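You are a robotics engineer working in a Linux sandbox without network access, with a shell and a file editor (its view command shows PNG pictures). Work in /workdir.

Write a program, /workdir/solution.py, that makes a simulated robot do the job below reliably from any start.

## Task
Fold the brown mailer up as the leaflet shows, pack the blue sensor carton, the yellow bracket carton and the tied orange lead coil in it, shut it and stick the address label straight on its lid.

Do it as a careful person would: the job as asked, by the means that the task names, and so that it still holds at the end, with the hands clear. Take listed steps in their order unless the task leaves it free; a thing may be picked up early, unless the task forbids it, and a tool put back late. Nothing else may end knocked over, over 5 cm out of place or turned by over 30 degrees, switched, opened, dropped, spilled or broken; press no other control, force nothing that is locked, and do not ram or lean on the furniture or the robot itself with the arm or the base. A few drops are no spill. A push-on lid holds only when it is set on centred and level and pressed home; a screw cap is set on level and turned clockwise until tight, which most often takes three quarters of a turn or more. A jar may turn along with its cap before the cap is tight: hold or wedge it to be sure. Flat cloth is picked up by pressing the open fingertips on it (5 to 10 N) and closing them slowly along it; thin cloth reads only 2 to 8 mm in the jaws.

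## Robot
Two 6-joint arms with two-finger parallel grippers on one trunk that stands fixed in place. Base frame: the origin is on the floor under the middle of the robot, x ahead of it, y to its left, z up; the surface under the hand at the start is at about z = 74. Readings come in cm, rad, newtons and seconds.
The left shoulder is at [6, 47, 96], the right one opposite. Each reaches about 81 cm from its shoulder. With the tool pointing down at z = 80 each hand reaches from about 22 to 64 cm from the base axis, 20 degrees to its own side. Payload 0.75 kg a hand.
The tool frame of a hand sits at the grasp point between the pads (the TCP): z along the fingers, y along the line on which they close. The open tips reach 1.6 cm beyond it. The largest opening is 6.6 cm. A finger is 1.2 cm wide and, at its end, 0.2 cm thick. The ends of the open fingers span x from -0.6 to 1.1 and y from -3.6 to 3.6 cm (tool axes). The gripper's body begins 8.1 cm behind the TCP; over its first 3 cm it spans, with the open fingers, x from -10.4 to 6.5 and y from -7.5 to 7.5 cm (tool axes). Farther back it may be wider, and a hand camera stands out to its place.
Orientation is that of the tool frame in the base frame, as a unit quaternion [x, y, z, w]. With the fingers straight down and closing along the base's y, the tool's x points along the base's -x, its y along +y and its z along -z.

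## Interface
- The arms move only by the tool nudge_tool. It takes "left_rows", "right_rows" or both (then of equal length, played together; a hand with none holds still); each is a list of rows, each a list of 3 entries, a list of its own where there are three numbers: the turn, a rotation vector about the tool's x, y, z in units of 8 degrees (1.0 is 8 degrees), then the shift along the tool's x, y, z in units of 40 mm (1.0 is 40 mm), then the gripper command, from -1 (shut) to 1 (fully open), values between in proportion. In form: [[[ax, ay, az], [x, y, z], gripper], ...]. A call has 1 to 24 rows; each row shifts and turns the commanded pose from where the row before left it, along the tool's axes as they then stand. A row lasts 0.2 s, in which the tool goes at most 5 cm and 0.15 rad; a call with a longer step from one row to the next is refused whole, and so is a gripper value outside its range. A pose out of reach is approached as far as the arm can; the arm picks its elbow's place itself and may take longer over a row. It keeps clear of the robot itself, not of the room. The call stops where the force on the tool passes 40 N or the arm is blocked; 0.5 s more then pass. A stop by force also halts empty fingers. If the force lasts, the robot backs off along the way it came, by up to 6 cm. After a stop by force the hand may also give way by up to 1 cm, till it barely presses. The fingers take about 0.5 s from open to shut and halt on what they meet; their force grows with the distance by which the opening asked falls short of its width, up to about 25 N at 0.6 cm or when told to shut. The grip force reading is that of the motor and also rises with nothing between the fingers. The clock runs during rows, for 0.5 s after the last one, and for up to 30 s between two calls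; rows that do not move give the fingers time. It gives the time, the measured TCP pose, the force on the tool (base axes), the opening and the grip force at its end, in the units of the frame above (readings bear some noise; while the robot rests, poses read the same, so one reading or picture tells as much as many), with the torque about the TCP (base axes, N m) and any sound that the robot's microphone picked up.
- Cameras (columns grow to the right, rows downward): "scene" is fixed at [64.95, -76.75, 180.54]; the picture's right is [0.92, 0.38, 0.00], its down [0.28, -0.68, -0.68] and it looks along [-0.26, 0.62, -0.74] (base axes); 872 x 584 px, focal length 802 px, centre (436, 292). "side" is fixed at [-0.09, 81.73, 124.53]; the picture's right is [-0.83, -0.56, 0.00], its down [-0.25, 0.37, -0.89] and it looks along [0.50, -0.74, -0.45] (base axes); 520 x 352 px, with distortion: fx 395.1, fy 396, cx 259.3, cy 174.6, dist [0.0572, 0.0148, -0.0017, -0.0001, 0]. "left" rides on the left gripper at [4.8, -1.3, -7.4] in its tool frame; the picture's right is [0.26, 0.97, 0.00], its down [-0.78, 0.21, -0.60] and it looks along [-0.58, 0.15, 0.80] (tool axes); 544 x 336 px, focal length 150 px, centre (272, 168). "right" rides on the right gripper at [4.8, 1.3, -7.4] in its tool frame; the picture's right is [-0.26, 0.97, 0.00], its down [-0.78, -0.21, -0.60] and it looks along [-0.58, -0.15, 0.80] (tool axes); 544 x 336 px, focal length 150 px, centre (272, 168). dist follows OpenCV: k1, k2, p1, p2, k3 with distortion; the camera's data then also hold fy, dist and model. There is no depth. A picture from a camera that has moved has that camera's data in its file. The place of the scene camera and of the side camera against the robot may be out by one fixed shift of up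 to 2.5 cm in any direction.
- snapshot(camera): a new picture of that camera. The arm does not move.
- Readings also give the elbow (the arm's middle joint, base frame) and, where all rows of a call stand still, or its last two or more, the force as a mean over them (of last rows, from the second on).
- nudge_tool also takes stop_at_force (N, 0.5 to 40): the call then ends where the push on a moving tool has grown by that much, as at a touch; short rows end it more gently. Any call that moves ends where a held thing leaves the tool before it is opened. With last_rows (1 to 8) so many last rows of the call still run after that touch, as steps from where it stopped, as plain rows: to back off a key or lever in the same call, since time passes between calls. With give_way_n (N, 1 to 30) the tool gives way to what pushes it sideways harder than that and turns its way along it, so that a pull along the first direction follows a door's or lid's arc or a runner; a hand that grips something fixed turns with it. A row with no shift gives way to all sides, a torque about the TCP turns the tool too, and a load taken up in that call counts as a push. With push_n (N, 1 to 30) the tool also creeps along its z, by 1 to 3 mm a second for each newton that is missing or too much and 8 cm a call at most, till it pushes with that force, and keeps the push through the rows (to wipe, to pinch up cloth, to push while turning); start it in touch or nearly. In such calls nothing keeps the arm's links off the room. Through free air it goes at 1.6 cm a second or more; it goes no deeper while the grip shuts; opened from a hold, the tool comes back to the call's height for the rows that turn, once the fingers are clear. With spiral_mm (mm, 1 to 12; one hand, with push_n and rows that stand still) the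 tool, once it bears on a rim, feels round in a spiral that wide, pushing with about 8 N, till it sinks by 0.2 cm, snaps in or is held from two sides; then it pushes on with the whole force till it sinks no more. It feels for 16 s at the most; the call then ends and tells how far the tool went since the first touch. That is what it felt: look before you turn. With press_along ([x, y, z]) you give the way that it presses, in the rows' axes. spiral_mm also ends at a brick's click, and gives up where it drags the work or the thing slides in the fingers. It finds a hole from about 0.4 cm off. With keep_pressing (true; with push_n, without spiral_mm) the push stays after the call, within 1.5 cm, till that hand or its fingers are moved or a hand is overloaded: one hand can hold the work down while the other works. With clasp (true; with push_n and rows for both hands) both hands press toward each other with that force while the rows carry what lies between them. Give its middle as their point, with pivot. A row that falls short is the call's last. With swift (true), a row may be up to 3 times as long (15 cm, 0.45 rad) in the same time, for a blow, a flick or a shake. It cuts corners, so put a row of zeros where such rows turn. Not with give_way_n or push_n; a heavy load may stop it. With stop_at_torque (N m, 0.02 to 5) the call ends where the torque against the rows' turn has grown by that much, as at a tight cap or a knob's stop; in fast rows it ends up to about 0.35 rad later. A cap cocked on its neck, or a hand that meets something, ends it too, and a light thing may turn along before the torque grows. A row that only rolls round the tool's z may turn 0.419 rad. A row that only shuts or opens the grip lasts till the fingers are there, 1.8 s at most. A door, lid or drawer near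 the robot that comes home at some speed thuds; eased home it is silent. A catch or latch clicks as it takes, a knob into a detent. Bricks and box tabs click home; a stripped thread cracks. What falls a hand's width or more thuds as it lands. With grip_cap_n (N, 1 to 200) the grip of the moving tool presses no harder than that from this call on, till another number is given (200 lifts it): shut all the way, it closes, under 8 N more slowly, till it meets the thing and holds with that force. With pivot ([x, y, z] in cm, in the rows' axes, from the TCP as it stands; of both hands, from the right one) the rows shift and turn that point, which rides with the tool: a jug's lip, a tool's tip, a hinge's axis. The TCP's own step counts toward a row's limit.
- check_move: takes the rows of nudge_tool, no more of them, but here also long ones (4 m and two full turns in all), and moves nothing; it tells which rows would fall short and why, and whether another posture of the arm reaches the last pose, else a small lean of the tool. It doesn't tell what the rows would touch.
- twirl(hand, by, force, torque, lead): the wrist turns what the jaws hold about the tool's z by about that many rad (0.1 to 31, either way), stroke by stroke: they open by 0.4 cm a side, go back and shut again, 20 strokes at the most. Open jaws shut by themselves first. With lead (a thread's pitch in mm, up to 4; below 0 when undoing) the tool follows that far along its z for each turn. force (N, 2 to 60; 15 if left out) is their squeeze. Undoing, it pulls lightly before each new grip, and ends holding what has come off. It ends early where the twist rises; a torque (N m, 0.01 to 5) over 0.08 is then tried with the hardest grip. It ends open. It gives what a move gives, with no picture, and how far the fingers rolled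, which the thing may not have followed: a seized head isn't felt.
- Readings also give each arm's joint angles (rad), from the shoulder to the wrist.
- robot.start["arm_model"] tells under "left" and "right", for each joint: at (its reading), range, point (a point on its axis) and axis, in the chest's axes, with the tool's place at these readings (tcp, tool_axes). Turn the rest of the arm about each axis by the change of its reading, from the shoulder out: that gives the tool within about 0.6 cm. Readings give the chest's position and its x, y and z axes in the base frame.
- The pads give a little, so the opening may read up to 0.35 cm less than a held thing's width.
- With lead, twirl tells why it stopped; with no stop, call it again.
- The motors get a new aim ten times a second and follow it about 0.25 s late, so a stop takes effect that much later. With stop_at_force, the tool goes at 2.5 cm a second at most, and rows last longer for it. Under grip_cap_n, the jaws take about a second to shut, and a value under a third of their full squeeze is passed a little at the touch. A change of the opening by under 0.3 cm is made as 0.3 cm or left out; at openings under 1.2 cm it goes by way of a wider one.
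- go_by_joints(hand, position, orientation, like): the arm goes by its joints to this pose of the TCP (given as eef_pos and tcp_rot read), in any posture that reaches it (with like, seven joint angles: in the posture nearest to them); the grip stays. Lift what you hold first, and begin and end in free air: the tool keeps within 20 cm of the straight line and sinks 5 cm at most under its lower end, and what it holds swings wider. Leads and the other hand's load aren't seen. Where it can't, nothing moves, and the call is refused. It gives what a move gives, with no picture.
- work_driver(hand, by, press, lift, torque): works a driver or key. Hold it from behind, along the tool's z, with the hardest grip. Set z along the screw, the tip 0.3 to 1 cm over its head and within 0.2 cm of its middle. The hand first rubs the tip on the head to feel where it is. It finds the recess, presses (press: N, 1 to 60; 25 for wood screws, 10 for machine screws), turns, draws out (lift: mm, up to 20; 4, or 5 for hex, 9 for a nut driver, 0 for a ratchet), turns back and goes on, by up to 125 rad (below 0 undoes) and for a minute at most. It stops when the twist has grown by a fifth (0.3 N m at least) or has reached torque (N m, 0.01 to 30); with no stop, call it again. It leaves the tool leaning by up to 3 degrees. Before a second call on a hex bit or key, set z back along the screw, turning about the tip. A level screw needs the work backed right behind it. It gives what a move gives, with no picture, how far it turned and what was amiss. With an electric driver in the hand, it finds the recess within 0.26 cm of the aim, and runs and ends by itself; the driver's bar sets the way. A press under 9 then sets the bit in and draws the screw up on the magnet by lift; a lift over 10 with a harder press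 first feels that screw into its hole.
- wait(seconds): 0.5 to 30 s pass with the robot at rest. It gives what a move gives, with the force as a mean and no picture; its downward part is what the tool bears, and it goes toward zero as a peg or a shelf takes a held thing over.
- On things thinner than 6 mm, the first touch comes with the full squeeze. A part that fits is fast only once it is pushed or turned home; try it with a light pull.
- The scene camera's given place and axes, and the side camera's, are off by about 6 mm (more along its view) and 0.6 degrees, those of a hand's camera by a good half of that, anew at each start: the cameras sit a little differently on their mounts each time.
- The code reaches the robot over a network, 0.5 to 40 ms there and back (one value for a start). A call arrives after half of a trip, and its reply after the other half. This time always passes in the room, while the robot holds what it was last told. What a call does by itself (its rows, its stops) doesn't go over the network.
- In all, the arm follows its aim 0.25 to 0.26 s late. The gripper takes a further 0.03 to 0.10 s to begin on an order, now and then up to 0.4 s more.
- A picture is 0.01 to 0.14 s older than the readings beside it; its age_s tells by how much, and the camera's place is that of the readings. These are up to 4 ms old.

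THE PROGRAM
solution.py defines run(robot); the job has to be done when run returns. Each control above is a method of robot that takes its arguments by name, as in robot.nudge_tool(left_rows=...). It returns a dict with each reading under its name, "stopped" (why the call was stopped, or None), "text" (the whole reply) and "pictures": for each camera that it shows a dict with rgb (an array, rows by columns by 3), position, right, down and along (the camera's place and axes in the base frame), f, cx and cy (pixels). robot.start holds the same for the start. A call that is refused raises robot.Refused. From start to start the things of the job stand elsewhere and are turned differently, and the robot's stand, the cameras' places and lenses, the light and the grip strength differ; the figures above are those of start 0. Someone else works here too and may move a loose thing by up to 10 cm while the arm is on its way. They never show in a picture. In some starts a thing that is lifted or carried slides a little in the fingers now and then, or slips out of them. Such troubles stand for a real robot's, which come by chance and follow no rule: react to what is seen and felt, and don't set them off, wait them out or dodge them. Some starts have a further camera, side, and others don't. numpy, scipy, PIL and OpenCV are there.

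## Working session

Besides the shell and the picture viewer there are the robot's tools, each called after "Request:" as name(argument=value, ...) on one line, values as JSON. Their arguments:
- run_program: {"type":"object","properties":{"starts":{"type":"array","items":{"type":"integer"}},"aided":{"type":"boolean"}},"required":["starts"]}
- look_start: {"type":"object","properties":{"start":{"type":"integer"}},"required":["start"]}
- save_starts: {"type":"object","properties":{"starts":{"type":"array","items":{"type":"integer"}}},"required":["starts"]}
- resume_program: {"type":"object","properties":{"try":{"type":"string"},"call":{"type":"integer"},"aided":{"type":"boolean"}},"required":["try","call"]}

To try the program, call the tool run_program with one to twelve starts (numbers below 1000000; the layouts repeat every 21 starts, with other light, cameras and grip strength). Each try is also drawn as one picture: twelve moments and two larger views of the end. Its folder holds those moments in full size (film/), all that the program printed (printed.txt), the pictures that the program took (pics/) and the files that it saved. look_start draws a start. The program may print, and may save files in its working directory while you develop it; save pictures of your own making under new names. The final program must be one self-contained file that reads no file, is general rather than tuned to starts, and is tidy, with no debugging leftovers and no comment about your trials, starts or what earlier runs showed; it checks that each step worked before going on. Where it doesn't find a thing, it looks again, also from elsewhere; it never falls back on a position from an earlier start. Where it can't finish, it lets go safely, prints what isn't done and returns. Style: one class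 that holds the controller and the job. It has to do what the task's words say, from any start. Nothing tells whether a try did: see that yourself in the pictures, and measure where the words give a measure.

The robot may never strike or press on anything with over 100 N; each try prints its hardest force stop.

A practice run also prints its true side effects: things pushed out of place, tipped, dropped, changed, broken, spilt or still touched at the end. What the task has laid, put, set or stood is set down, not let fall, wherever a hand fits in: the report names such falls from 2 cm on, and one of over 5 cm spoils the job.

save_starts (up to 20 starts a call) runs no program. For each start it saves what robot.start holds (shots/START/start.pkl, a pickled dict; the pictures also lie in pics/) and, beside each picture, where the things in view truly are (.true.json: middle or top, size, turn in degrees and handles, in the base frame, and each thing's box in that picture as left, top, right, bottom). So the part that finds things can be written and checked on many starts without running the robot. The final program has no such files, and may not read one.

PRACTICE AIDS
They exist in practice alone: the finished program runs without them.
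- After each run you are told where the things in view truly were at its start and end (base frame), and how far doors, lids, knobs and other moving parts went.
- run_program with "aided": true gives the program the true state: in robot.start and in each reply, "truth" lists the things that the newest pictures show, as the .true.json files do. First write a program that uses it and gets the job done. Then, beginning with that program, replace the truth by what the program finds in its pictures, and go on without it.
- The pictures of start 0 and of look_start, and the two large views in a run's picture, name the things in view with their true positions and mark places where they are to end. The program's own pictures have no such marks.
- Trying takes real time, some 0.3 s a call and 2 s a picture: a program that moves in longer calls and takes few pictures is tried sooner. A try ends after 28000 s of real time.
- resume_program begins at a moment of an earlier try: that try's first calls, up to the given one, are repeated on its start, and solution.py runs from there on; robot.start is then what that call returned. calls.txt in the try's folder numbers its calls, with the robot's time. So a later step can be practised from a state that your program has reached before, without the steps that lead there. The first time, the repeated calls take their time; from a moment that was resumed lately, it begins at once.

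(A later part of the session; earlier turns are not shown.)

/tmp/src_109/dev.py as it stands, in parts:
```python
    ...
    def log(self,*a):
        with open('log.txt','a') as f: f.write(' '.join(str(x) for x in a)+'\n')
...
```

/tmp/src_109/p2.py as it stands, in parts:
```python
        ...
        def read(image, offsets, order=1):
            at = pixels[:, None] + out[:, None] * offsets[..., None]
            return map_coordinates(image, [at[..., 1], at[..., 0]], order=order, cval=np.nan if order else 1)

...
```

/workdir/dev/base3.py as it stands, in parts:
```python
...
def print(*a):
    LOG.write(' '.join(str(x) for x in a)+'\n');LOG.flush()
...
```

Request:
run_program(starts=[66,78,82,25,26,27,28,53,54,55], aided=true)

```text
start 66: the program ran to its end; ended at 893 s after 511 calls; force stops 0; side effects: none; picture: runs/110_start66/film.png
truly, at the start (base frame, cm): brown mailer middle [41.2, -1.1, 74.1], turned 37.0 degrees; blue sensor carton middle [43.8, 39.7, 74.9], turned -19.0 degrees; brown mailer inside top [40.9, -0.8, 74.3], turned 37.0 degrees; yellow bracket carton middle [26.4, 31.4, 74.9], turned -159.0 degrees; tied orange lead coil middle [45.8, 26.0, 74.8], turned -19.0 degrees; address label middle [34.9, -35.6, 81.5], turned -73.0 degrees; brown mailer right lid wing middle [39.3, 18.8, 74.1], turned to 0.0 degrees (shut 90.0, open 0.0); brown mailer left outer wall middle [31.3, -8.4, 74.1], turned to -0.0 degrees (shut 90.0, open 0.0); brown mailer left wall top middle [28.7, -10.3, 74.1], turned to 0.0 degrees (shut 90.0, open 0.0); brown mailer left front ear middle [37.0, -14.7, 74.1], turned to -0.0 degrees (shut 90.0, open 0.0); brown mailer left inner wall middle [26.2, -12.2, 74.1], turned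 to 0.0 degrees (shut 90.0, open 0.0); brown mailer left back ear middle [26.9, -1.2, 74.1], turned to 0.0 degrees (shut 90.0, open 0.0); brown mailer front wall middle [46.2, -7.9, 74.1], turned to 0.0 degrees (shut 90.0, open 0.0); brown mailer back wall middle [36.0, 5.8, 74.1], turned to -0.0 degrees (shut 90.0, open 0.0); brown mailer tuck flap middle [26.3, 19.0, 74.1], turned to -0.0 degrees (shut 90.0, open 0.0); brown mailer right back ear middle [45.4, 12.5, 74.1], turned to 0.0 degrees (shut 90.0, open 0.0)
truly, at the end (base frame, cm): brown mailer middle [39.7, 4.1, 74.1], turned -89.0 degrees; blue sensor carton middle [40.4, 9.5, 75.2], turned 1.0 degrees; brown mailer inside top [40.1, 4.1, 74.3], turned -89.0 degrees; yellow bracket carton middle [41.7, 4.6, 75.2], turned -2.0 degrees; tied orange lead coil middle [38.2, -1.0, 75.1], turned 97.0 degrees; address label middle [39.9, 1.8, 79.9], turned -91.0 degrees; brown mailer left wall top middle [39.6, 13.1, 80.0], turned to 80.9 degrees (shut 90.0, open 0.0); label feeder middle [39.0, -34.3, 77.7], turned -73.0 degrees; brown mailer right wall top middle [39.8, -5.0, 79.9], turned to 94.8 degrees (shut 90.0, open 0.0); brown mailer left front ear middle [36.4, 13.0, 76.9], turned to 89.5 degrees (shut 90.0, open 0.0); brown mailer left outer wall middle [39.6, 13.4, 77.1], turned to 89.6 degrees (shut 90.0, open 0.0); brown mailer left lid wing middle [39.6, 12.3, 77.6], turned to 88.9 degrees (shut 90.0, open 0.0); brown mailer left inner wall middle [39.6, 12.7, 77.2], turned to 98.3 degrees (shut 90.0, open 0.0); brown mailer right front ear middle [36.6, -5.0, 76.9], turned to 89.5 degrees (shut 90.0, open 0.0); brown mailer right outer wall middle [39.8, -5.3, 77.1], turned to 89.6 degrees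 (shut 90.0, open 0.0); brown mailer left back ear middle [42.7, 13.1, 76.9], turned to 89.5 degrees (shut 90.0, open 0.0)
truly, parts that move: brown mailer right lid wing turns from 90 (shut) to 0 (open) degrees: 0 at the start, 0 to 97.3 on the way, 88.4 at the end; brown mailer left outer wall turns from 90 (shut) to 0 (open) degrees: -0 at the start, -0.1 to 90.3 on the way, 89.6 at the end; brown mailer left wall top turns from 90 (shut) to 0 (open) degrees: 0 at the start, -0.4 to 98.8 on the way, 80.9 at the end; brown mailer left front ear turns from 90 (shut) to 0 (open) degrees: -0 at the start, -43.3 to 157.9 on the way, 89.5 at the end; brown mailer left inner wall turns from 90 (shut) to 0 (open) degrees: 0 at the start, 0 to 101.5 on the way, 98.3 at the end; brown mailer left back ear turns from 90 (shut) to 0 (open) degrees: 0 at the start, -72.6 to 146.5 on the way, 89.5 at the end; brown mailer front wall turns from 90 (shut) to 0 (open) degrees: 0 at the start, 0 to 150.4 on the way, 89.3 at the end; brown mailer back wall turns from 90 (shut) to 0 (open) degrees: -0 at the start, -0 to 161.2 on the way, 91.1 at the end

start 78: the program ran to its end; ended at 911 s after 519 calls; force stops 0; side effects: none; picture: runs/110_start78/film.png
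truly, at the start (base frame, cm): brown mailer middle [31.0, 4.3, 74.1], turned -69.0 degrees; blue sensor carton middle [32.7, 34.2, 74.9], turned -121.0 degrees; brown mailer inside top [31.4, 4.5, 74.3], turned -69.0 degrees; yellow bracket carton middle [51.8, 28.0, 74.9], turned 145.0 degrees; tied orange lead coil middle [43.7, 48.5, 74.8], turned 16.0 degrees; address label middle [33.6, -33.0, 81.5], turned -97.0 degrees; brown mailer right outer wall middle [35.4, -7.1, 74.1], turned to -0.0 degrees (shut 90.0, open 0.0); brown mailer right wall top middle [36.6, -10.1, 74.1], turned to 0.0 degrees (shut 90.0, open 0.0); brown mailer right back ear middle [43.0, -3.3, 74.1], turned to 0.0 degrees (shut 90.0, open 0.0); brown mailer right inner wall middle [37.8, -13.0, 74.1], turned to 0.0 degrees (shut 90.0, open 0.0); brown mailer right front ear middle [27.3, -9.4, 74.1], turned to -0.0 degrees (shut 90.0, open 0.0); brown mailer back wall middle [39.0, 7.5, 74.1], turned to -0.0 degrees (shut 90.0, open 0.0); brown mailer front wall middle [23.0, 1.2, 74.1], turned to 0.0 degrees (shut 90.0, open 0.0); brown mailer right lid wing middle [50.6, 0.9, 74.1], turned to 0.0 degrees (shut 90.0, open 0.0); brown mailer lid middle [46.8, 10.5, 74.1], turned to -0.0 degrees (shut 90.0, open 0.0); brown mailer left lid wing middle [43.1, 20.2, 74.1], turned to 0.0 degrees (shut 90.0, open 0.0)
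truly, at the end (base frame, cm): brown mailer middle [39.5, 3.1, 74.1], turned -88.0 degrees; blue sensor carton middle [40.1, 8.5, 75.2], turned 3.0 degrees; brown mailer inside top [39.9, 3.1, 74.3], turned -88.0 degrees; yellow bracket carton middle [41.5, 3.8, 75.2], turned -178.0 degrees; tied orange lead coil middle [38.6, -2.2, 75.1], turned -35.0 degrees; address label middle [40.0, 0.8, 79.9], turned -89.0 degrees; label feeder middle [37.9, -33.5, 77.7], turned -97.0 degrees; brown mailer right wall top middle [39.9, -5.9, 79.9], turned to 94.6 degrees (shut 90.0, open 0.0); brown mailer left wall top middle [39.1, 12.1, 80.0], turned to 80.6 degrees (shut 90.0, open 0.0); brown mailer right front ear middle [36.7, -6.0, 76.9], turned to 89.5 degrees (shut 90.0, open 0.0); brown mailer right outer wall middle [39.9, -6.2, 77.1], turned to 89.6 degrees (shut 90.0, open 0.0); brown mailer left front ear middle [35.9, 12.0, 76.9], turned to 89.5 degrees (shut 90.0, open 0.0); brown mailer left outer wall middle [39.1, 12.5, 77.1], turned to 89.6 degrees (shut 90.0, open 0.0); brown mailer right lid wing middle [39.9, -5.1, 77.6], turned to 88.4 degrees (shut 90.0, open 0.0); brown mailer right inner wall middle [39.8, -5.5, 77.0], turned to 85.1 degrees (shut 90.0, open 0.0); brown mailer left inner wall middle [39.1, 11.8, 77.2], turned to 98.6 degrees (shut 90.0, open 0.0)
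truly, parts that move: brown mailer right outer wall turns from 90 (shut) to 0 (open) degrees: -0 at the start, -5.1 to 90.4 on the way, 89.6 at the end; brown mailer right wall top turns from 90 (shut) to 0 (open) degrees: 0 at the start, -0.3 to 98.6 on the way, 94.6 at the end; brown mailer right back ear turns from 90 (shut) to 0 (open) degrees: 0 at the start, -73.3 to 149.2 on the way, 89.5 at the end; brown mailer right inner wall turns from 90 (shut) to 0 (open) degrees: 0 at the start, 0 to 109.1 on the way, 85.1 at the end; brown mailer right front ear turns from 90 (shut) to 0 (open) degrees: -0 at the start, -33.2 to 147.6 on the way, 89.5 at the end; brown mailer back wall turns from 90 (shut) to 0 (open) degrees: -0 at the start, -0 to 160.7 on the way, 91 at the end; brown mailer front wall turns from 90 (shut) to 0 (open) degrees: 0 at the start, 0 to 90 on the way, 89.4 at the end; brown mailer right lid wing turns from 90 (shut) to 0 (open) degrees: 0 at the start, 0 to 95 on the way, 88.4 at the end

start 82: the program ran to its end; ended at 883 s after 507 calls; force stops 0; side effects: none; picture: runs/110_start82/film.png
truly, at the start (base frame, cm): brown mailer middle [42.2, -5.2, 74.1], turned 49.0 degrees; blue sensor carton middle [68.8, 41.1, 74.9], turned 21.0 degrees; brown mailer inside top [41.9, -4.9, 74.3], turned 49.0 degrees; yellow bracket carton middle [67.5, 26.2, 74.9], turned -79.0 degrees; tied orange lead coil middle [46.2, 22.8, 74.8], turned -129.0 degrees; address label middle [42.8, -34.0, 81.5], turned -102.0 degrees; brown mailer left outer wall middle [34.2, -14.4, 74.1], turned to -0.0 degrees (shut 90.0, open 0.0); brown mailer left back ear middle [28.3, -8.3, 74.1], turned to 0.0 degrees (shut 90.0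, open 0.0); brown mailer left wall top middle [32.1, -16.9, 74.1], turned to 0.0 degrees (shut 90.0, open 0.0); brown mailer back wall middle [35.8, 0.4, 74.1], turned to -0.0 degrees (shut 90.0, open 0.0); brown mailer left inner wall middle [30.0, -19.3, 74.1], turned to 0.0 degrees (shut 90.0, open 0.0); brown mailer left front ear middle [41.1, -19.4, 74.1], turned to -0.0 degrees (shut 90.0, open 0.0); brown mailer left lid wing middle [22.6, -1.8, 74.1], turned to 0.0 degrees (shut 90.0, open 0.0); brown mailer front wall middle [48.7, -10.8, 74.1], turned to 0.0 degrees (shut 90.0, open 0.0); brown mailer lid middle [29.4, 5.9, 74.1], turned to -0.0 degrees (shut 90.0, open 0.0); brown mailer right back ear middle [43.4, 9.0, 74.1], turned to 0.0 degrees (shut 90.0, open 0.0)
truly, at the end (base frame, cm): brown mailer middle [40.6, 4.0, 74.1], turned -87.0 degrees; blue sensor carton middle [40.6, 9.8, 75.2], turned 3.0 degrees; brown mailer inside top [41.0, 4.0, 74.3], turned -87.0 degrees; yellow bracket carton middle [42.1, 5.0, 75.2], turned 6.0 degrees; tied orange lead coil middle [39.6, -1.4, 75.1], turned -123.0 degrees; address label middle [41.1, 1.7, 79.9], turned -88.0 degrees; brown mailer left wall top middle [40.0, 13.0, 80.0], turned to 81.7 degrees (shut 90.0, open 0.0); brown mailer left front ear middle [36.8, 12.8, 76.9], turned to 89.5 degrees (shut 90.0, open 0.0); brown mailer left outer wall middle [40.0, 13.4, 77.1], turned to 89.6 degrees (shut 90.0, open 0.0); brown mailer right wall top middle [41.1, -5.0, 79.9], turned to 93.9 degrees (shut 90.0, open 0.0); brown mailer left lid wing middle [40.1, 12.3, 77.6], turned to 88.9 degrees (shut 90.0, open 0.0); brown mailer left inner wall middle [40.1, 12.6, 77.2], turned to 97.5 degrees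 (shut 90.0, open 0.0); brown mailer left back ear middle [43.1, 13.2, 76.9], turned to 89.5 degrees (shut 90.0, open 0.0); brown mailer right front ear middle [37.9, -5.2, 76.9], turned to 89.5 degrees (shut 90.0, open 0.0); label feeder middle [47.0, -34.9, 77.7], turned -102.0 degrees; brown mailer right outer wall middle [41.1, -5.3, 77.1], turned to 89.5 degrees (shut 90.0, open 0.0)
truly, parts that move: brown mailer left outer wall turns from 90 (shut) to 0 (open) degrees: -0 at the start, -0.2 to 90.4 on the way, 89.6 at the end; brown mailer left back ear turns from 90 (shut) to 0 (open) degrees: 0 at the start, -73.2 to 147 on the way, 89.5 at the end; brown mailer left wall top turns from 90 (shut) to 0 (open) degrees: 0 at the start, -0.4 to 98.2 on the way, 81.7 at the end; brown mailer back wall turns from 90 (shut) to 0 (open) degrees: -0 at the start, -0.1 to 161.3 on the way, 91.1 at the end; brown mailer left inner wall turns from 90 (shut) to 0 (open) degrees: 0 at the start, 0 to 110.4 on the way, 97.5 at the end; brown mailer left front ear turns from 90 (shut) to 0 (open) degrees: -0 at the start, -39.6 to 154.4 on the way, 89.5 at the end; brown mailer left lid wing turns from 90 (shut) to 0 (open) degrees: 0 at the start, -0.1 to 92.4 on the way, 88.9 at the end; brown mailer front wall turns from 90 (shut) to 0 (open) degrees: 0 at the start, 0 to 89.9 on the way, 89.3 at the end

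start 25: the program ran to its end; ended at 855 s after 488 calls; force stops 0; side effects: none; picture: runs/110_start25/film.png
truly, at the start (base frame, cm): brown mailer middle [35.2, -10.3, 74.1], turned -16.0 degrees; blue sensor carton middle [40.1, 26.8, 74.9], turned -122.0 degrees; brown mailer inside top [35.3, -9.9, 74.3], turned -16.0 degrees; yellow bracket carton middle [24.9, 23.8, 74.9], turned 37.0 degrees; tied orange lead coil middle [41.9, 36.5, 74.8], turned 47.0 degrees; address label middle [31.3, -39.9, 81.5], turned -71.0 degrees; brown mailer back wall middle [37.5, -2.1, 74.1], turned to -0.0 degrees (shut 90.0, open 0.0); brown mailer front wall middle [32.9, -18.5, 74.1], turned to 0.0 degrees (shut 90.0, open 0.0); brown mailer tuck flap middle [41.9, 13.7, 74.1], turned to -0.0 degrees (shut 90.0, open 0.0); brown mailer left outer wall middle [23.4, -7.0, 74.1], turned to -0.0 degrees (shut 90.0, open 0.0); brown mailer left back ear middle [26.4, 0.9, 74.1], turned to 0.0 degrees (shut 90.0, open 0.0); brown mailer left front ear middle [21.9, -15.4, 74.1], turned to -0.0 degrees (shut 90.0, open 0.0); brown mailer left wall top middle [20.3, -6.2, 74.1], turned to -0.0 degrees (shut 90.0, open 0.0); brown mailer left lid wing middle [29.8, 8.9, 74.1], turned to 0.0 degrees (shut 90.0, open 0.0); brown mailer right outer wall middle [47.0, -13.6, 74.1], turned to -0.0 degrees (shut 90.0, open 0.0); brown mailer lid middle [39.7, 6.0, 74.1], turned to -0.0 degrees (shut 90.0, open 0.0)
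truly, at the end (base frame, cm): brown mailer middle [39.3, 2.8, 74.1], turned -89.0 degrees; blue sensor carton middle [39.9, 8.9, 75.2], turned 2.0 degrees; brown mailer inside top [39.7, 2.8, 74.3], turned -89.0 degrees; yellow bracket carton middle [41.1, 3.9, 75.2], turned 178.0 degrees; tied orange lead coil middle [38.0, -2.4, 75.1], turned 110.0 degrees; address label middle [39.7, 0.2, 79.9], turned -90.0 degrees; brown mailer left wall top middle [39.1, 11.8, 80.0], turned to 81.0 degrees (shut 90.0, open 0.0); brown mailer right wall top middle [39.5, -6.3, 79.9], turned to 94.2 degrees (shut 90.0, open 0.0); label feeder middle [35.3, -38.5, 77.7], turned -71.0 degrees; brown mailer left front ear middle [36.0, 11.7, 76.9], turned to 89.5 degrees (shut 90.0, open 0.0); brown mailer left outer wall middle [39.1, 12.1, 77.1], turned to 89.6 degrees (shut 90.0, open 0.0); brown mailer right front ear middle [36.3, -6.3, 76.9], turned to 89.5 degrees (shut 90.0, open 0.0); brown mailer right outer wall middle [39.5, -6.6, 77.1], turned to 89.5 degrees (shut 90.0, open 0.0); brown mailer left lid wing middle [39.2, 11.0, 77.6], turned to 88.9 degrees (shut 90.0, open 0.0); brown mailer left inner wall middle [39.2, 11.4, 77.2], turned to 98.2 degrees (shut 90.0, open 0.0); brown mailer right lid wing middle [39.5, -5.5, 77.6], turned to 88.9 degrees (shut 90.0, open 0.0)
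truly, parts that move: brown mailer back wall turns from 90 (shut) to 0 (open) degrees: -0 at the start, -0.1 to 161.4 on the way, 91.1 at the end; brown mailer front wall turns from 90 (shut) to 0 (open) degrees: 0 at the start, 0 to 150.1 on the way, 89.3 at the end; brown mailer tuck flap turns from 90 (shut) to 0 (open) degrees: -0 at the start, -1 to 121 on the way, 88.2 at the end; brown mailer left outer wall turns from 90 (shut) to 0 (open) degrees: -0 at the start, -0.3 to 90.4 on the way, 89.6 at the end; brown mailer left back ear turns from 90 (shut) to 0 (open) degrees: 0 at the start, -73.6 to 144.7 on the way, 89.5 at the end; brown mailer left front ear turns from 90 (shut) to 0 (open) degrees: -0 at the start, -45.8 to 156.8 on the way, 89.5 at the end; brown mailer left wall top turns from 90 (shut) to 0 (open) degrees: -0 at the start, -0.5 to 99 on the way, 81 at the end; brown mailer left lid wing turns from 90 (shut) to 0 (open) degrees: 0 at the start, -0.2 to 93.4 on the way, 88.9 at the end

start 26: the program ran to its end; ended at 860 s after 492 calls; force stops 0; side effects: none; picture: runs/110_start26/film.png
truly, at the start (base frame, cm): brown mailer middle [40.8, -11.2, 74.1], turned -16.0 degrees; blue sensor carton middle [58.3, 40.4, 74.9], turned -104.0 degrees; brown mailer inside top [40.9, -10.8, 74.3], turned -16.0 degrees; yellow bracket carton middle [45.6, 24.3, 74.9], turned -60.0 degrees; tied orange lead coil middle [56.2, 21.6, 74.8], turned -106.0 degrees; address label middle [47.0, -37.1, 81.5], turned -84.0 degrees; brown mailer left outer wall middle [29.1, -7.9, 74.1], turned to -0.0 degrees (shut 90.0, open 0.0); brown mailer left front ear middle [27.5, -16.2, 74.1], turned to -0.0 degrees (shut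 90.0, open 0.0); brown mailer left wall top middle [25.9, -7.0, 74.1], turned to -0.0 degrees (shut 90.0, open 0.0); brown mailer front wall middle [38.5, -19.4, 74.1], turned to 0.0 degrees (shut 90.0, open 0.0); brown mailer left back ear middle [32.1, 0.0, 74.1], turned to 0.0 degrees (shut 90.0, open 0.0); brown mailer left inner wall middle [22.9, -6.1, 74.1], turned to -0.0 degrees (shut 90.0, open 0.0); brown mailer back wall middle [43.2, -3.0, 74.1], turned to -0.0 degrees (shut 90.0, open 0.0); brown mailer left lid wing middle [35.6, 8.0, 74.1], turned to 0.0 degrees (shut 90.0, open 0.0); brown mailer tuck flap middle [47.7, 12.8, 74.1], turned to -0.0 degrees (shut 90.0, open 0.0); brown mailer right outer wall middle [52.6, -14.6, 74.1], turned to -0.0 degrees (shut 90.0, open 0.0)
truly, at the end (base frame, cm): brown mailer middle [40.4, 3.0, 74.1], turned -91.0 degrees; blue sensor carton middle [41.0, 8.6, 75.2], turned 179.0 degrees; brown mailer inside top [40.8, 3.0, 74.3], turned -91.0 degrees; yellow bracket carton middle [42.3, 3.8, 75.2], turned -1.0 degrees; tied orange lead coil middle [38.7, -2.1, 75.1], turned -37.0 degrees; address label middle [40.6, 0.7, 79.9], turned -92.0 degrees; brown mailer left wall top middle [40.5, 12.0, 80.0], turned to 80.7 degrees (shut 90.0, open 0.0); brown mailer right wall top middle [40.2, -6.0, 79.9], turned to 94.8 degrees (shut 90.0, open 0.0); brown mailer left front ear middle [37.3, 12.0, 76.9], turned to 89.5 degrees (shut 90.0, open 0.0); brown mailer left outer wall middle [40.5, 12.3, 77.1], turned to 89.6 degrees (shut 90.0, open 0.0); brown mailer left lid wing middle [40.5, 11.2, 77.6], turned to 88.9 degrees (shut 90.0, open 0.0); brown mailer left inner wall middle [40.5, 11.6, 77.2], turned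 to 98.5 degrees (shut 90.0, open 0.0); brown mailer right front ear middle [37.1, -6.0, 76.9], turned to 89.5 degrees (shut 90.0, open 0.0); brown mailer right outer wall middle [40.2, -6.4, 77.1], turned to 89.6 degrees (shut 90.0, open 0.0); brown mailer right lid wing middle [40.3, -5.3, 77.6], turned to 88.0 degrees (shut 90.0, open 0.0); brown mailer right inner wall middle [40.2, -5.7, 77.0], turned to 85.3 degrees (shut 90.0, open 0.0)
truly, parts that move: brown mailer left outer wall turns from 90 (shut) to 0 (open) degrees: -0 at the start, -0.1 to 90.4 on the way, 89.6 at the end; brown mailer left front ear turns from 90 (shut) to 0 (open) degrees: -0 at the start, -43.7 to 158.5 on the way, 89.5 at the end; brown mailer left wall top turns from 90 (shut) to 0 (open) degrees: -0 at the start, -0.5 to 98.8 on the way, 80.7 at the end; brown mailer front wall turns from 90 (shut) to 0 (open) degrees: 0 at the start, 0 to 149 on the way, 89.4 at the end; brown mailer left back ear turns from 90 (shut) to 0 (open) degrees: 0 at the start, -72.5 to 148.1 on the way, 89.5 at the end; brown mailer left inner wall turns from 90 (shut) to 0 (open) degrees: -0 at the start, -0 to 110.3 on the way, 98.5 at the end; brown mailer back wall turns from 90 (shut) to 0 (open) degrees: -0 at the start, -0 to 160.7 on the way, 91 at the end; brown mailer left lid wing turns from 90 (shut) to 0 (open) degrees: 0 at the start, 0 to 94.9 on the way, 88.9 at the end

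start 27: the program ran to its end; ended at 859 s after 487 calls; force stops 0; side effects: none; picture: runs/110_start27/film.png
truly, at the start (base frame, cm): brown mailer middle [33.7, -5.8, 74.1], turned -97.0 degrees; blue sensor carton middle [43.8, 23.5, 74.9], turned -107.0 degrees; brown mailer inside top [34.1, -5.9, 74.3], turned -97.0 degrees; yellow bracket carton middle [54.9, 23.2, 74.9], turned 51.0 degrees; tied orange lead coil middle [35.3, 25.4, 74.8], turned -4.0 degrees; address label middle [48.7, -37.6, 81.5], turned -74.0 degrees; brown mailer right back ear middle [40.6, -18.3, 74.1], turned to 0.0 degrees (shut 90.0, open 0.0); brown mailer right outer wall middle [32.2, -18.0, 74.1], turned to -0.0 degrees (shut 90.0, open 0.0); brown mailer right wall top middle [31.8, -21.2, 74.1], turned to 0.0 degrees (shut 90.0, open 0.0); brown mailer right inner wall middle [31.4, -24.3, 74.1], turned to 0.0 degrees (shut 90.0, open 0.0); brown mailer back wall middle [42.2, -6.9, 74.1], turned to -0.0 degrees (shut 90.0, open 0.0); brown mailer right lid wing middle [49.3, -18.2, 74.1], turned to 0.0 degrees (shut 90.0, open 0.0); brown mailer right front ear middle [23.9, -16.1, 74.1], turned to -0.0 degrees (shut 90.0, open 0.0); brown mailer left inner wall middle [36.1, 12.7, 74.1], turned to 0.0 degrees (shut 90.0, open 0.0); brown mailer lid middle [50.6, -8.0, 74.1], turned to -0.0 degrees (shut 90.0, open 0.0); brown mailer front wall middle [25.3, -4.7, 74.1], turned to 0.0 degrees (shut 90.0, open 0.0)
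truly, at the end (base frame, cm): brown mailer middle [39.7, 3.6, 74.1], turned -88.0 degrees; blue sensor carton middle [40.6, 9.4, 75.2], turned 3.0 degrees; brown mailer inside top [40.1, 3.6, 74.3], turned -88.0 degrees; yellow bracket carton middle [41.6, 4.6, 75.2], turned 179.0 degrees; tied orange lead coil middle [38.3, -1.3, 75.1], turned 86.0 degrees; address label middle [40.1, 1.5, 80.0], turned -89.0 degrees; brown mailer left wall top middle [39.5, 12.6, 80.0], turned to 80.9 degrees (shut 90.0, open 0.0); brown mailer right wall top middle [40.0, -5.4, 79.9], turned to 94.7 degrees (shut 90.0, open 0.0); brown mailer left front ear middle [36.3, 12.5, 76.9], turned to 89.5 degrees (shut 90.0, open 0.0); brown mailer left outer wall middle [39.4, 13.0, 77.1], turned to 89.6 degrees (shut 90.0, open 0.0); brown mailer left lid wing middle [39.5, 11.9, 77.6], turned to 88.9 degrees (shut 90.0, open 0.0); brown mailer left inner wall middle [39.5, 12.3, 77.2], turned to 98.3 degrees (shut 90.0, open 0.0); brown mailer right front ear middle [36.8, -5.5, 76.9], turned to 89.5 degrees (shut 90.0, open 0.0); brown mailer right outer wall middle [40.0, -5.7, 77.1], turned to 89.6 degrees (shut 90.0, open 0.0); brown mailer left back ear middle [42.6, 12.7, 76.9], turned to 89.5 degrees (shut 90.0, open 0.0); brown mailer right lid wing middle [40.1, -4.6, 77.6], turned to 88.2 degrees (shut 90.0, open 0.0)
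truly, parts that move: brown mailer right back ear turns from 90 (shut) to 0 (open) degrees: 0 at the start, -74 to 146 on the way, 89.5 at the end; brown mailer right outer wall turns from 90 (shut) to 0 (open) degrees: -0 at the start, -6.1 to 90.4 on the way, 89.6 at the end; brown mailer right wall top turns from 90 (shut) to 0 (open) degrees: 0 at the start, -0.2 to 99.1 on the way, 94.7 at the end; brown mailer right inner wall turns from 90 (shut) to 0 (open) degrees: 0 at the start, 0 to 107.1 on the way, 85.2 at the end; brown mailer back wall turns from 90 (shut) to 0 (open) degrees: -0 at the start, -0 to 160.9 on the way, 91.1 at the end; brown mailer right lid wing turns from 90 (shut) to 0 (open) degrees: 0 at the start, 0 to 93.8 on the way, 88.2 at the end; brown mailer right front ear turns from 90 (shut) to 0 (open) degrees: -0 at the start, -30.7 to 152.5 on the way, 89.5 at the end; brown mailer left inner wall turns from 90 (shut) to 0 (open) degrees: 0 at the start, 0 to 111.1 on the way, 98.3 at the end

start 28: the program ran to its end; ended at 878 s after 489 calls; force stops 0; side effects: none; picture: runs/110_start28/film.png
truly, at the start (base frame, cm): brown mailer middle [37.7, -5.7, 74.1], turned -111.0 degrees; blue sensor carton middle [66.7, 36.6, 74.9], turned 103.0 degrees; brown mailer inside top [38.1, -5.8, 74.3], turned -111.0 degrees; yellow bracket carton middle [36.2, 25.1, 74.9], turned -84.0 degrees; tied orange lead coil middle [58.0, 23.5, 74.8], turned 89.0 degrees; address label middle [51.3, -37.9, 81.5], turned -57.0 degrees; brown mailer right outer wall middle [33.2, -17.1, 74.1], turned to -0.0 degrees (shut 90.0, open 0.0); brown mailer right front ear middle [25.7, -13.3, 74.1], turned to -0.0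 degrees (shut 90.0, open 0.0); brown mailer right wall top middle [32.0, -20.1, 74.1], turned to 0.0 degrees (shut 90.0, open 0.0); brown mailer left inner wall middle [44.5, 11.7, 74.1], turned to 0.0 degrees (shut 90.0, open 0.0); brown mailer right inner wall middle [30.9, -23.1, 74.1], turned to 0.0 degrees (shut 90.0, open 0.0); brown mailer left wall top middle [43.3, 8.7, 74.1], turned to 0.0 degrees (shut 90.0, open 0.0); brown mailer right back ear middle [41.3, -19.4, 74.1], turned to 0.0 degrees (shut 90.0, open 0.0); brown mailer front wall middle [29.8, -2.6, 74.1], turned to 0.0 degrees (shut 90.0, open 0.0); brown mailer left front ear middle [34.0, 8.1, 74.1], turned to -0.0 degrees (shut 90.0, open 0.0); brown mailer back wall middle [45.7, -8.8, 74.1], turned to -0.0 degrees (shut 90.0, open 0.0)
truly, at the end (base frame, cm): brown mailer middle [40.7, 3.5, 74.1], turned -87.0 degrees; blue sensor carton middle [41.1, 9.4, 75.2], turned -178.0 degrees; brown mailer inside top [41.1, 3.5, 74.3], turned -87.0 degrees; yellow bracket carton middle [42.3, 4.4, 75.2], turned 3.0 degrees; tied orange lead coil middle [39.4, -1.6, 75.1], turned 173.0 degrees; address label middle [41.1, 1.1, 79.9], turned -89.0 degrees; brown mailer left wall top middle [40.2, 12.5, 80.0], turned to 81.0 degrees (shut 90.0, open 0.0); brown mailer right wall top middle [41.2, -5.5, 79.9], turned to 93.9 degrees (shut 90.0, open 0.0); brown mailer left front ear middle [37.0, 12.3, 76.9], turned to 89.5 degrees (shut 90.0, open 0.0); brown mailer left outer wall middle [40.2, 12.9, 77.1], turned to 89.6 degrees (shut 90.0, open 0.0); brown mailer left lid wing middle [40.3, 11.7, 77.6], turned to 88.9 degrees (shut 90.0, open 0.0); brown mailer left inner wall middle [40.3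, 12.1, 77.2], turned to 98.2 degrees (shut 90.0, open 0.0); brown mailer right front ear middle [38.0, -5.7, 76.9], turned to 89.5 degrees (shut 90.0, open 0.0); brown mailer right outer wall middle [41.2, -5.8, 77.1], turned to 89.5 degrees (shut 90.0, open 0.0); brown mailer left back ear middle [43.3, 12.7, 76.9], turned to 89.5 degrees (shut 90.0, open 0.0); brown mailer right lid wing middle [41.2, -4.7, 77.6], turned to 88.9 degrees (shut 90.0, open 0.0)
truly, parts that move: brown mailer right outer wall turns from 90 (shut) to 0 (open) degrees: -0 at the start, -6 to 90.4 on the way, 89.5 at the end; brown mailer right front ear turns from 90 (shut) to 0 (open) degrees: -0 at the start, -32.8 to 152.6 on the way, 89.5 at the end; brown mailer right wall top turns from 90 (shut) to 0 (open) degrees: 0 at the start, -0.3 to 99.3 on the way, 93.9 at the end; brown mailer left inner wall turns from 90 (shut) to 0 (open) degrees: 0 at the start, 0 to 110.6 on the way, 98.2 at the end; brown mailer right inner wall turns from 90 (shut) to 0 (open) degrees: 0 at the start, 0 to 110.2 on the way, 85.4 at the end; brown mailer left wall top turns from 90 (shut) to 0 (open) degrees: 0 at the start, -0.5 to 99 on the way, 81 at the end; brown mailer right back ear turns from 90 (shut) to 0 (open) degrees: 0 at the start, -75.8 to 149.5 on the way, 89.5 at the end; brown mailer front wall turns from 90 (shut) to 0 (open) degrees: 0 at the start, 0 to 149.5 on the way, 89.3 at the end

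start 53: the program ran to its end; ended at 854 s after 488 calls; force stops 0; side effects: none; picture: runs/110_start53/film.png
truly, at the start (base frame, cm): brown mailer middle [39.1, 7.8, 74.1], turned 148.0 degrees; blue sensor carton middle [56.7, 39.7, 74.9], turned -117.0 degrees; brown mailer inside top [38.9, 7.4, 74.3], turned 148.0 degrees; yellow bracket carton middle [44.1, 42.9, 74.9], turned -64.0 degrees; tied orange lead coil middle [38.3, 30.0, 74.8], turned -44.0 degrees; address label middle [42.8, -32.4, 81.5], turned -125.0 degrees; brown mailer back wall middle [34.6, 0.5, 74.1], turned to -0.0 degrees (shut 90.0, open 0.0); brown mailer lid middle [30.2, -6.7, 74.1], turned to -0.0 degrees (shut 90.0, open 0.0); brown mailer right front ear middle [33.7, 21.0, 74.1], turned to -0.0 degrees (shut 90.0, open 0.0); brown mailer left back ear middle [44.5, -5.4, 74.1], turned to 0.0 degrees (shut 90.0, open 0.0); brown mailer left lid wing middle [38.9, -12.1, 74.1], turned to 0.0 degrees (shut 90.0, open 0.0); brown mailer front wall middle [43.6, 15.0, 74.1], turned to 0.0 degrees (shut 90.0, open 0.0); brown mailer right lid wing middle [21.4, -1.3, 74.1], turned to 0.0 degrees (shut 90.0, open 0.0); brown mailer tuck flap middle [26.0, -13.5, 74.1], turned to -0.0 degrees (shut 90.0, open 0.0); brown mailer right back ear middle [24.9, 6.6, 74.1], turned to 0.0 degrees (shut 90.0, open 0.0); brown mailer left outer wall middle [49.5, 1.4, 74.1], turned to -0.0 degrees (shut 90.0, open 0.0)
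truly, at the end (base frame, cm): brown mailer middle [39.2, 3.6, 74.1], turned -89.0 degrees; blue sensor carton middle [39.9, 9.7, 75.2], turned -179.0 degrees; brown mailer inside top [39.6, 3.6, 74.3], turned -89.0 degrees; yellow bracket carton middle [41.0, 4.5, 75.2], turned 1.0 degrees; tied orange lead coil middle [37.7, -1.6, 75.1], turned 99.0 degrees; address label middle [39.5, 1.4, 79.9], turned -91.0 degrees; brown mailer left wall top middle [39.1, 12.6, 80.0], turned to 80.8 degrees (shut 90.0, open 0.0); brown mailer right wall top middle [39.3, -5.4, 79.9], turned to 94.7 degrees (shut 90.0, open 0.0); brown mailer left front ear middle [35.9, 12.6, 76.9], turned to 89.5 degrees (shut 90.0, open 0.0); brown mailer left outer wall middle [39.1, 13.0, 77.1], turned to 89.6 degrees (shut 90.0, open 0.0); brown mailer left lid wing middle [39.1, 11.8, 77.6], turned to 88.9 degrees (shut 90.0, open 0.0); brown mailer left inner wall middle [39.1, 12.2, 77.2], turned to 98.4 degrees (shut 90.0, open 0.0); brown mailer right front ear middle [36.1, -5.4, 76.9], turned to 89.5 degrees (shut 90.0, open 0.0); label feeder middle [46.4, -34.9, 77.7], turned -125.0 degrees; brown mailer left back ear middle [42.2, 12.7, 76.9], turned to 89.5 degrees (shut 90.0, open 0.0); brown mailer right outer wall middle [39.3, -5.7, 77.1], turned to 89.6 degrees (shut 90.0, open 0.0)
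truly, parts that move: brown mailer back wall turns from 90 (shut) to 0 (open) degrees: -0 at the start, -0 to 161.1 on the way, 91.1 at the end; brown mailer lid turns from 90 (shut) to 0 (open) degrees: -0 at the start, -0.1 to 91.3 on the way, 91.3 at the end; brown mailer right front ear turns from 90 (shut) to 0 (open) degrees: -0 at the start, -32.9 to 153.9 on the way, 89.5 at the end; brown mailer left back ear turns from 90 (shut) to 0 (open) degrees: 0 at the start, -72.7 to 145 on the way, 89.5 at the end; brown mailer left lid wing turns from 90 (shut) to 0 (open) degrees: 0 at the start, 0 to 93.7 on the way, 88.9 at the end; brown mailer front wall turns from 90 (shut) to 0 (open) degrees: 0 at the start, 0 to 89.5 on the way, 89.3 at the end; brown mailer right lid wing turns from 90 (shut) to 0 (open) degrees: 0 at the start, 0 to 96 on the way, 88.5 at the end; brown mailer tuck flap turns from 90 (shut) to 0 (open) degrees: -0 at the start, -0.9 to 123.9 on the way, 88.2 at the end

start 54: the program ran to its end; ended at 863 s after 494 calls; force stops 0; side effects: none; picture: runs/110_start54/film.png
truly, at the start (base frame, cm): brown mailer middle [39.0, -11.4, 74.1], turned -95.0 degrees; blue sensor carton middle [34.3, 25.0, 74.9], turned -61.0 degrees; brown mailer inside top [39.4, -11.4, 74.3], turned -95.0 degrees; yellow bracket carton middle [45.3, 24.0, 74.9], turned -11.0 degrees; tied orange lead coil middle [59.4, 20.6, 74.8], turned -65.0 degrees; address label middle [50.2, -33.3, 81.5], turned -85.0 degrees; brown mailer front wall middle [30.5, -10.7, 74.1], turned to 0.0 degrees (shut 90.0, open 0.0); brown mailer right front ear middle [29.6, -22.1, 74.1], turned to -0.0 degrees (shut 90.0, open 0.0); brown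 mailer left front ear middle [31.5, 0.7, 74.1], turned to -0.0 degrees (shut 90.0, open 0.0); brown mailer right outer wall middle [37.9, -23.6, 74.1], turned to -0.0 degrees (shut 90.0, open 0.0); brown mailer left outer wall middle [40.0, 0.8, 74.1], turned to -0.0 degrees (shut 90.0, open 0.0); brown mailer back wall middle [47.5, -12.1, 74.1], turned to -0.0 degrees (shut 90.0, open 0.0); brown mailer right wall top middle [37.7, -26.8, 74.1], turned to 0.0 degrees (shut 90.0, open 0.0); brown mailer left wall top middle [40.3, 4.0, 74.1], turned to 0.0 degrees (shut 90.0, open 0.0); brown mailer right back ear middle [46.4, -23.6, 74.1], turned to 0.0 degrees (shut 90.0, open 0.0); brown mailer left back ear middle [48.3, -0.7, 74.1], turned to 0.0 degrees (shut 90.0, open 0.0)
truly, at the end (base frame, cm): brown mailer middle [40.1, 4.1, 74.1], turned -88.0 degrees; blue sensor carton middle [40.8, 10.1, 75.2], turned 0.0 degrees; brown mailer inside top [40.5, 4.1, 74.3], turned -88.0 degrees; yellow bracket carton middle [41.8, 5.3, 75.2], turned 1.0 degrees; tied orange lead coil middle [38.8, -0.7, 75.1], turned 16.0 degrees; address label middle [40.5, 2.1, 79.9], turned -89.0 degrees; brown mailer left wall top middle [39.8, 13.1, 80.0], turned to 81.0 degrees (shut 90.0, open 0.0); brown mailer right wall top middle [40.5, -4.9, 79.9], turned to 94.7 degrees (shut 90.0, open 0.0); brown mailer left front ear middle [36.6, 13.0, 76.9], turned to 89.5 degrees (shut 90.0, open 0.0); brown mailer left outer wall middle [39.8, 13.5, 77.1], turned to 89.6 degrees (shut 90.0, open 0.0); brown mailer left lid wing middle [39.9, 12.4, 77.6], turned to 88.9 degrees (shut 90.0, open 0.0); brown mailer left inner wall middle [39.8, 12.8, 77.2], turned to 98.2 degrees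 (shut 90.0, open 0.0); brown mailer right front ear middle [37.3, -5.0, 76.9], turned to 89.5 degrees (shut 90.0, open 0.0); brown mailer right outer wall middle [40.5, -5.2, 77.1], turned to 89.5 degrees (shut 90.0, open 0.0); brown mailer left back ear middle [42.9, 13.2, 76.9], turned to 89.5 degrees (shut 90.0, open 0.0); brown mailer right lid wing middle [40.5, -4.1, 77.6], turned to 88.9 degrees (shut 90.0, open 0.0)
truly, parts that move: brown mailer front wall turns from 90 (shut) to 0 (open) degrees: 0 at the start, 0 to 90.3 on the way, 89.3 at the end; brown mailer right front ear turns from 90 (shut) to 0 (open) degrees: -0 at the start, -33.2 to 149.5 on the way, 89.5 at the end; brown mailer left front ear turns from 90 (shut) to 0 (open) degrees: -0 at the start, -40.8 to 152.4 on the way, 89.5 at the end; brown mailer right outer wall turns from 90 (shut) to 0 (open) degrees: -0 at the start, -5.7 to 90.4 on the way, 89.5 at the end; brown mailer left outer wall turns from 90 (shut) to 0 (open) degrees: -0 at the start, -0.2 to 90.4 on the way, 89.6 at the end; brown mailer back wall turns from 90 (shut) to 0 (open) degrees: -0 at the start, -0 to 161.1 on the way, 91.1 at the end; brown mailer right wall top turns from 90 (shut) to 0 (open) degrees: 0 at the start, -0.3 to 99.2 on the way, 94.7 at the end; brown mailer left wall top turns from 90 (shut) to 0 (open) degrees: 0 at the start, -0.5 to 98.7 on the way, 81 at the end

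start 55: the program ran to its end; ended at 852 s after 487 calls; force stops 0; side effects: none; picture: runs/110_start55/film.png
truly, at the start (base frame, cm): brown mailer middle [26.3, -4.8, 74.1], turned -75.0 degrees; blue sensor carton middle [44.5, 23.3, 74.9], turned -173.0 degrees; brown mailer inside top [26.7, -4.7, 74.3], turned -75.0 degrees; yellow bracket carton middle [34.9, 33.4, 74.9], turned 19.0 degrees; tied orange lead coil middle [61.4, 31.2, 74.8], turned 3.0 degrees; address label middle [40.5, -38.4, 81.5], turned -60.0 degrees; brown mailer back wall middle [34.6, -2.6, 74.1], turned to -0.0 degrees (shut 90.0, open 0.0); brown mailer right back ear middle [37.4, -13.7, 74.1], turned to 0.0 degrees (shut 90.0, open 0.0); brown mailer lid middle [42.7, -0.4, 74.1], turned to -0.0 degrees (shut 90.0, open 0.0); brown mailer right outer wall middle [29.4, -16.6, 74.1], turned to -0.0 degrees (shut 90.0, open 0.0); brown mailer right lid wing middle [45.4, -10.4, 74.1], turned to 0.0 degrees (shut 90.0, open 0.0); brown mailer right wall top middle [30.3, -19.8, 74.1], turned to 0.0 degrees (shut 90.0, open 0.0); brown mailer left back ear middle [31.5, 8.5, 74.1], turned to 0.0 degrees (shut 90.0, open 0.0); brown mailer front wall middle [18.1, -7.0, 74.1], turned to 0.0 degrees (shut 90.0, open 0.0); brown mailer right inner wall middle [31.1, -22.8, 74.1], turned to 0.0 degrees (shut 90.0, open 0.0); brown mailer left lid wing middle [40.1, 9.6, 74.1], turned to 0.0 degrees (shut 90.0, open 0.0)
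truly, at the end (base frame, cm): brown mailer middle [39.3, 3.5, 74.1], turned -89.0 degrees; blue sensor carton middle [40.1, 9.0, 75.2], turned -180.0 degrees; brown mailer inside top [39.7, 3.5, 74.3], turned -89.0 degrees; yellow bracket carton middle [41.2, 4.2, 75.2], turned -178.0 degrees; tied orange lead coil middle [38.1, -2.1, 75.1], turned 60.0 degrees; address label middle [39.6, 1.1, 79.9], turned -91.0 degrees; brown mailer left wall top middle [39.1, 12.5, 80.0], turned to 81.4 degrees (shut 90.0, open 0.0); brown mailer right wall top middle [39.6, -5.6, 79.9], turned to 94.0 degrees (shut 90.0, open 0.0); brown mailer left front ear middle [35.9, 12.4, 76.9], turned to 89.5 degrees (shut 90.0, open 0.0); brown mailer left outer wall middle [39.1, 12.8, 77.1], turned to 89.6 degrees (shut 90.0, open 0.0); brown mailer left lid wing middle [39.2, 11.7, 77.6], turned to 88.9 degrees (shut 90.0, open 0.0); brown mailer left inner wall middle [39.1, 12.1, 77.2], turned to 97.8 degrees (shut 90.0, open 0.0); brown mailer right front ear middle [36.4, -5.6, 76.9], turned to 89.5 degrees (shut 90.0, open 0.0); brown mailer right outer wall middle [39.6, -5.9, 77.1], turned to 89.6 degrees (shut 90.0, open 0.0); label feeder middle [44.2, -36.2, 77.7], turned -60.0 degrees; brown mailer right lid wing middle [39.6, -4.8, 77.6], turned to 88.5 degrees (shut 90.0, open 0.0)
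truly, parts that move: brown mailer back wall turns from 90 (shut) to 0 (open) degrees: -0 at the start, -0 to 161.1 on the way, 91.1 at the end; brown mailer right back ear turns from 90 (shut) to 0 (open) degrees: 0 at the start, -74.6 to 145.4 on the way, 89.5 at the end; brown mailer lid turns from 90 (shut) to 0 (open) degrees: -0 at the start, -0.5 to 91.3 on the way, 91.3 at the end; brown mailer right outer wall turns from 90 (shut) to 0 (open) degrees: -0 at the start, -6.6 to 90.4 on the way, 89.6 at the end; brown mailer right lid wing turns from 90 (shut) to 0 (open) degrees: 0 at the start, 0 to 94.4 on the way, 88.5 at the end; brown mailer right wall top turns from 90 (shut) to 0 (open) degrees: 0 at the start, -0.3 to 99.3 on the way, 94 at the end; brown mailer left back ear turns from 90 (shut) to 0 (open) degrees: 0 at the start, -72.2 to 145.1 on the way, 89.5 at the end; brown mailer front wall turns from 90 (shut) to 0 (open) degrees: 0 at the start, 0 to 150.1 on the way, 89.3 at the end
```

```bash
/workdir/S 110
```

```text
== 110_start25 ## 12 stick the label on | DONE end t=855 calls 488  BAD=0 stops=1
== 110_start26 ## 12 stick the label on | DONE end t=860 calls 492  BAD=0 stops=2
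== 110_start27 ## 12 stick the label on | DONE end t=859 calls 487  BAD=0 stops=2
== 110_start28 ## 12 stick the label on | DONE end t=878 calls 489  BAD=0 stops=1
== 110_start53 ## 12 stick the label on | DONE end t=854 calls 488  BAD=0 stops=4
== 110_start54 ## 12 stick the label on | DONE end t=863 calls 494  BAD=0 stops=4
== 110_start55 ## 12 stick the label on | DONE end t=852 calls 487  BAD=0 stops=2
== 110_start66 ## 12 stick the label on | DONE end t=893 calls 511  BAD=0 stops=3
== 110_start78 ## 12 stick the label on | DONE end t=911 calls 519  BAD=0 stops=24
== 110_start82 ## 12 stick the label on | DONE end t=883 calls 507  BAD=0 stops=3
```

```bash
cd /workdir/runs; cp -r /workdir/src /tmp/src_110; cat > /tmp/wm.py <<'E'
import sys,glob,re
for d in sorted(glob.glob(f'/workdir/runs/{sys.argv[1]}*')):
    L=open(d+'/log.txt').read().split('\n');o=[]
    for i,l in enumerate(L):
        m=re.search(r' (swept|formed|wedge|down|pressed) ',l)
        if m and ' tip ' in l:
            t=[x for x in L[i+1:i+4] if 'TRUE' in x]
            g=lambda k:(re.search(k+r'=(-?\d+)',t[0]) or [0,'?'])[1] if t else '?'
            o.append(m[1][0]+g('lid')+'/'+g('tuck'))
    print(d[-8:],*o)
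E
python3 /tmp/wm.py 110; for d in 110_*; do echo $d $(awk '/^## /{s=$2} /!!!/{k="s" s ":" ($0~/left the tool/?"slip":($0~/out of reach|short|reach/?"short":"other")); c[k]++} END{for(k in c)printf "%s=%d ",k,c[k]}' $d/log.txt); done; grep '!!!' 110_start78/log.txt | head -8 | cut -c1-300
```

```text
_start25 s51/119 f51/118 w52/120 w58/120 w61/121 w64/121 w70/117 w73/117 d85/94 p?/?
_start26 s54/121 f52/120 w54/124 w55/123 w59/125 w63/122 w71/109 w73/110 d84/95 p?/?
_start27 s53/125 f51/124 w52/123 w56/122 w62/123 w60/123 w63/125 w67/125 d79/99 p?/?
_start28 s54/128 f52/127 w53/124 w56/124 w60/124 w63/124 w65/127 w67/127 d81/98 p?/?
_start53 s52/124 f51/122 w52/123 w56/122 w60/121 w63/124 w65/123 w70/122 d84/95 p?/?
_start54 s55/127 f52/127 w53/127 w56/128 w64/126 w68/126 w66/126 w66/124 d77/100 p?/?
_start55 s55/122 f53/122 w53/122 w57/121 w61/122 w60/126 w64/128 w68/128 d80/98 p?/?
_start66 s50/127 f49/126 w51/128 w54/128 w61/128 w59/127 w62/127 w67/128 d79/99 p?/?
_start78 s53/125 f52/124 w53/126 w57/125 w60/126 w61/125 w64/126 w69/125 d84/95 p?/?
_start82 s55/125 f53/124 w53/123 w56/122 w67/121 w64/121 w64/128 w69/127 d82/97 p?/?
110_start25 s11:slip=1
110_start26 s11:slip=2
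110_start27 s11:slip=2
110_start28 s11:slip=1
110_start53 s11:slip=3 s12:short=1
110_start54 s11:slip=4
110_start55 s11:slip=2
110_start66 s11:slip=2 s7:slip=1
110_start78 s11:slip=3 s12:short=21
110_start82 s11:slip=3
!!! 409 stopped in row 3 (left hand): the held thing left the tool; the commanded pose is now the measured one {}
!!! 412 stopped in row 3 (left hand): the held thing left the tool; the commanded pose is now the measured one {}
!!! 415 stopped in row 3 (left hand): the held thing left the tool; the commanded pose is now the measured one {}
!!! 446 None {1: "row 6 (row 6: the arm would meet the robot's body; short by 0.3 cm and 0.0 rad)"}
!!! 447 None {1: "row 1 (row 1: the arm would meet the robot's body; short by 0.8 cm and 0.017 rad)"}
!!! 448 None {1: "row 1 (row 1: the arm would meet the robot's body; short by 0.9 cm and 0.0 rad)"}
!!! 449 None {1: "row 1 (row 1: the arm would meet the robot's body; short by 1.3 cm and 0.0 rad)"}
!!! 450 None {1: "row 1 (row 1: the arm would meet the robot's body; short by 1.6 cm and 0.017 rad)"}
```

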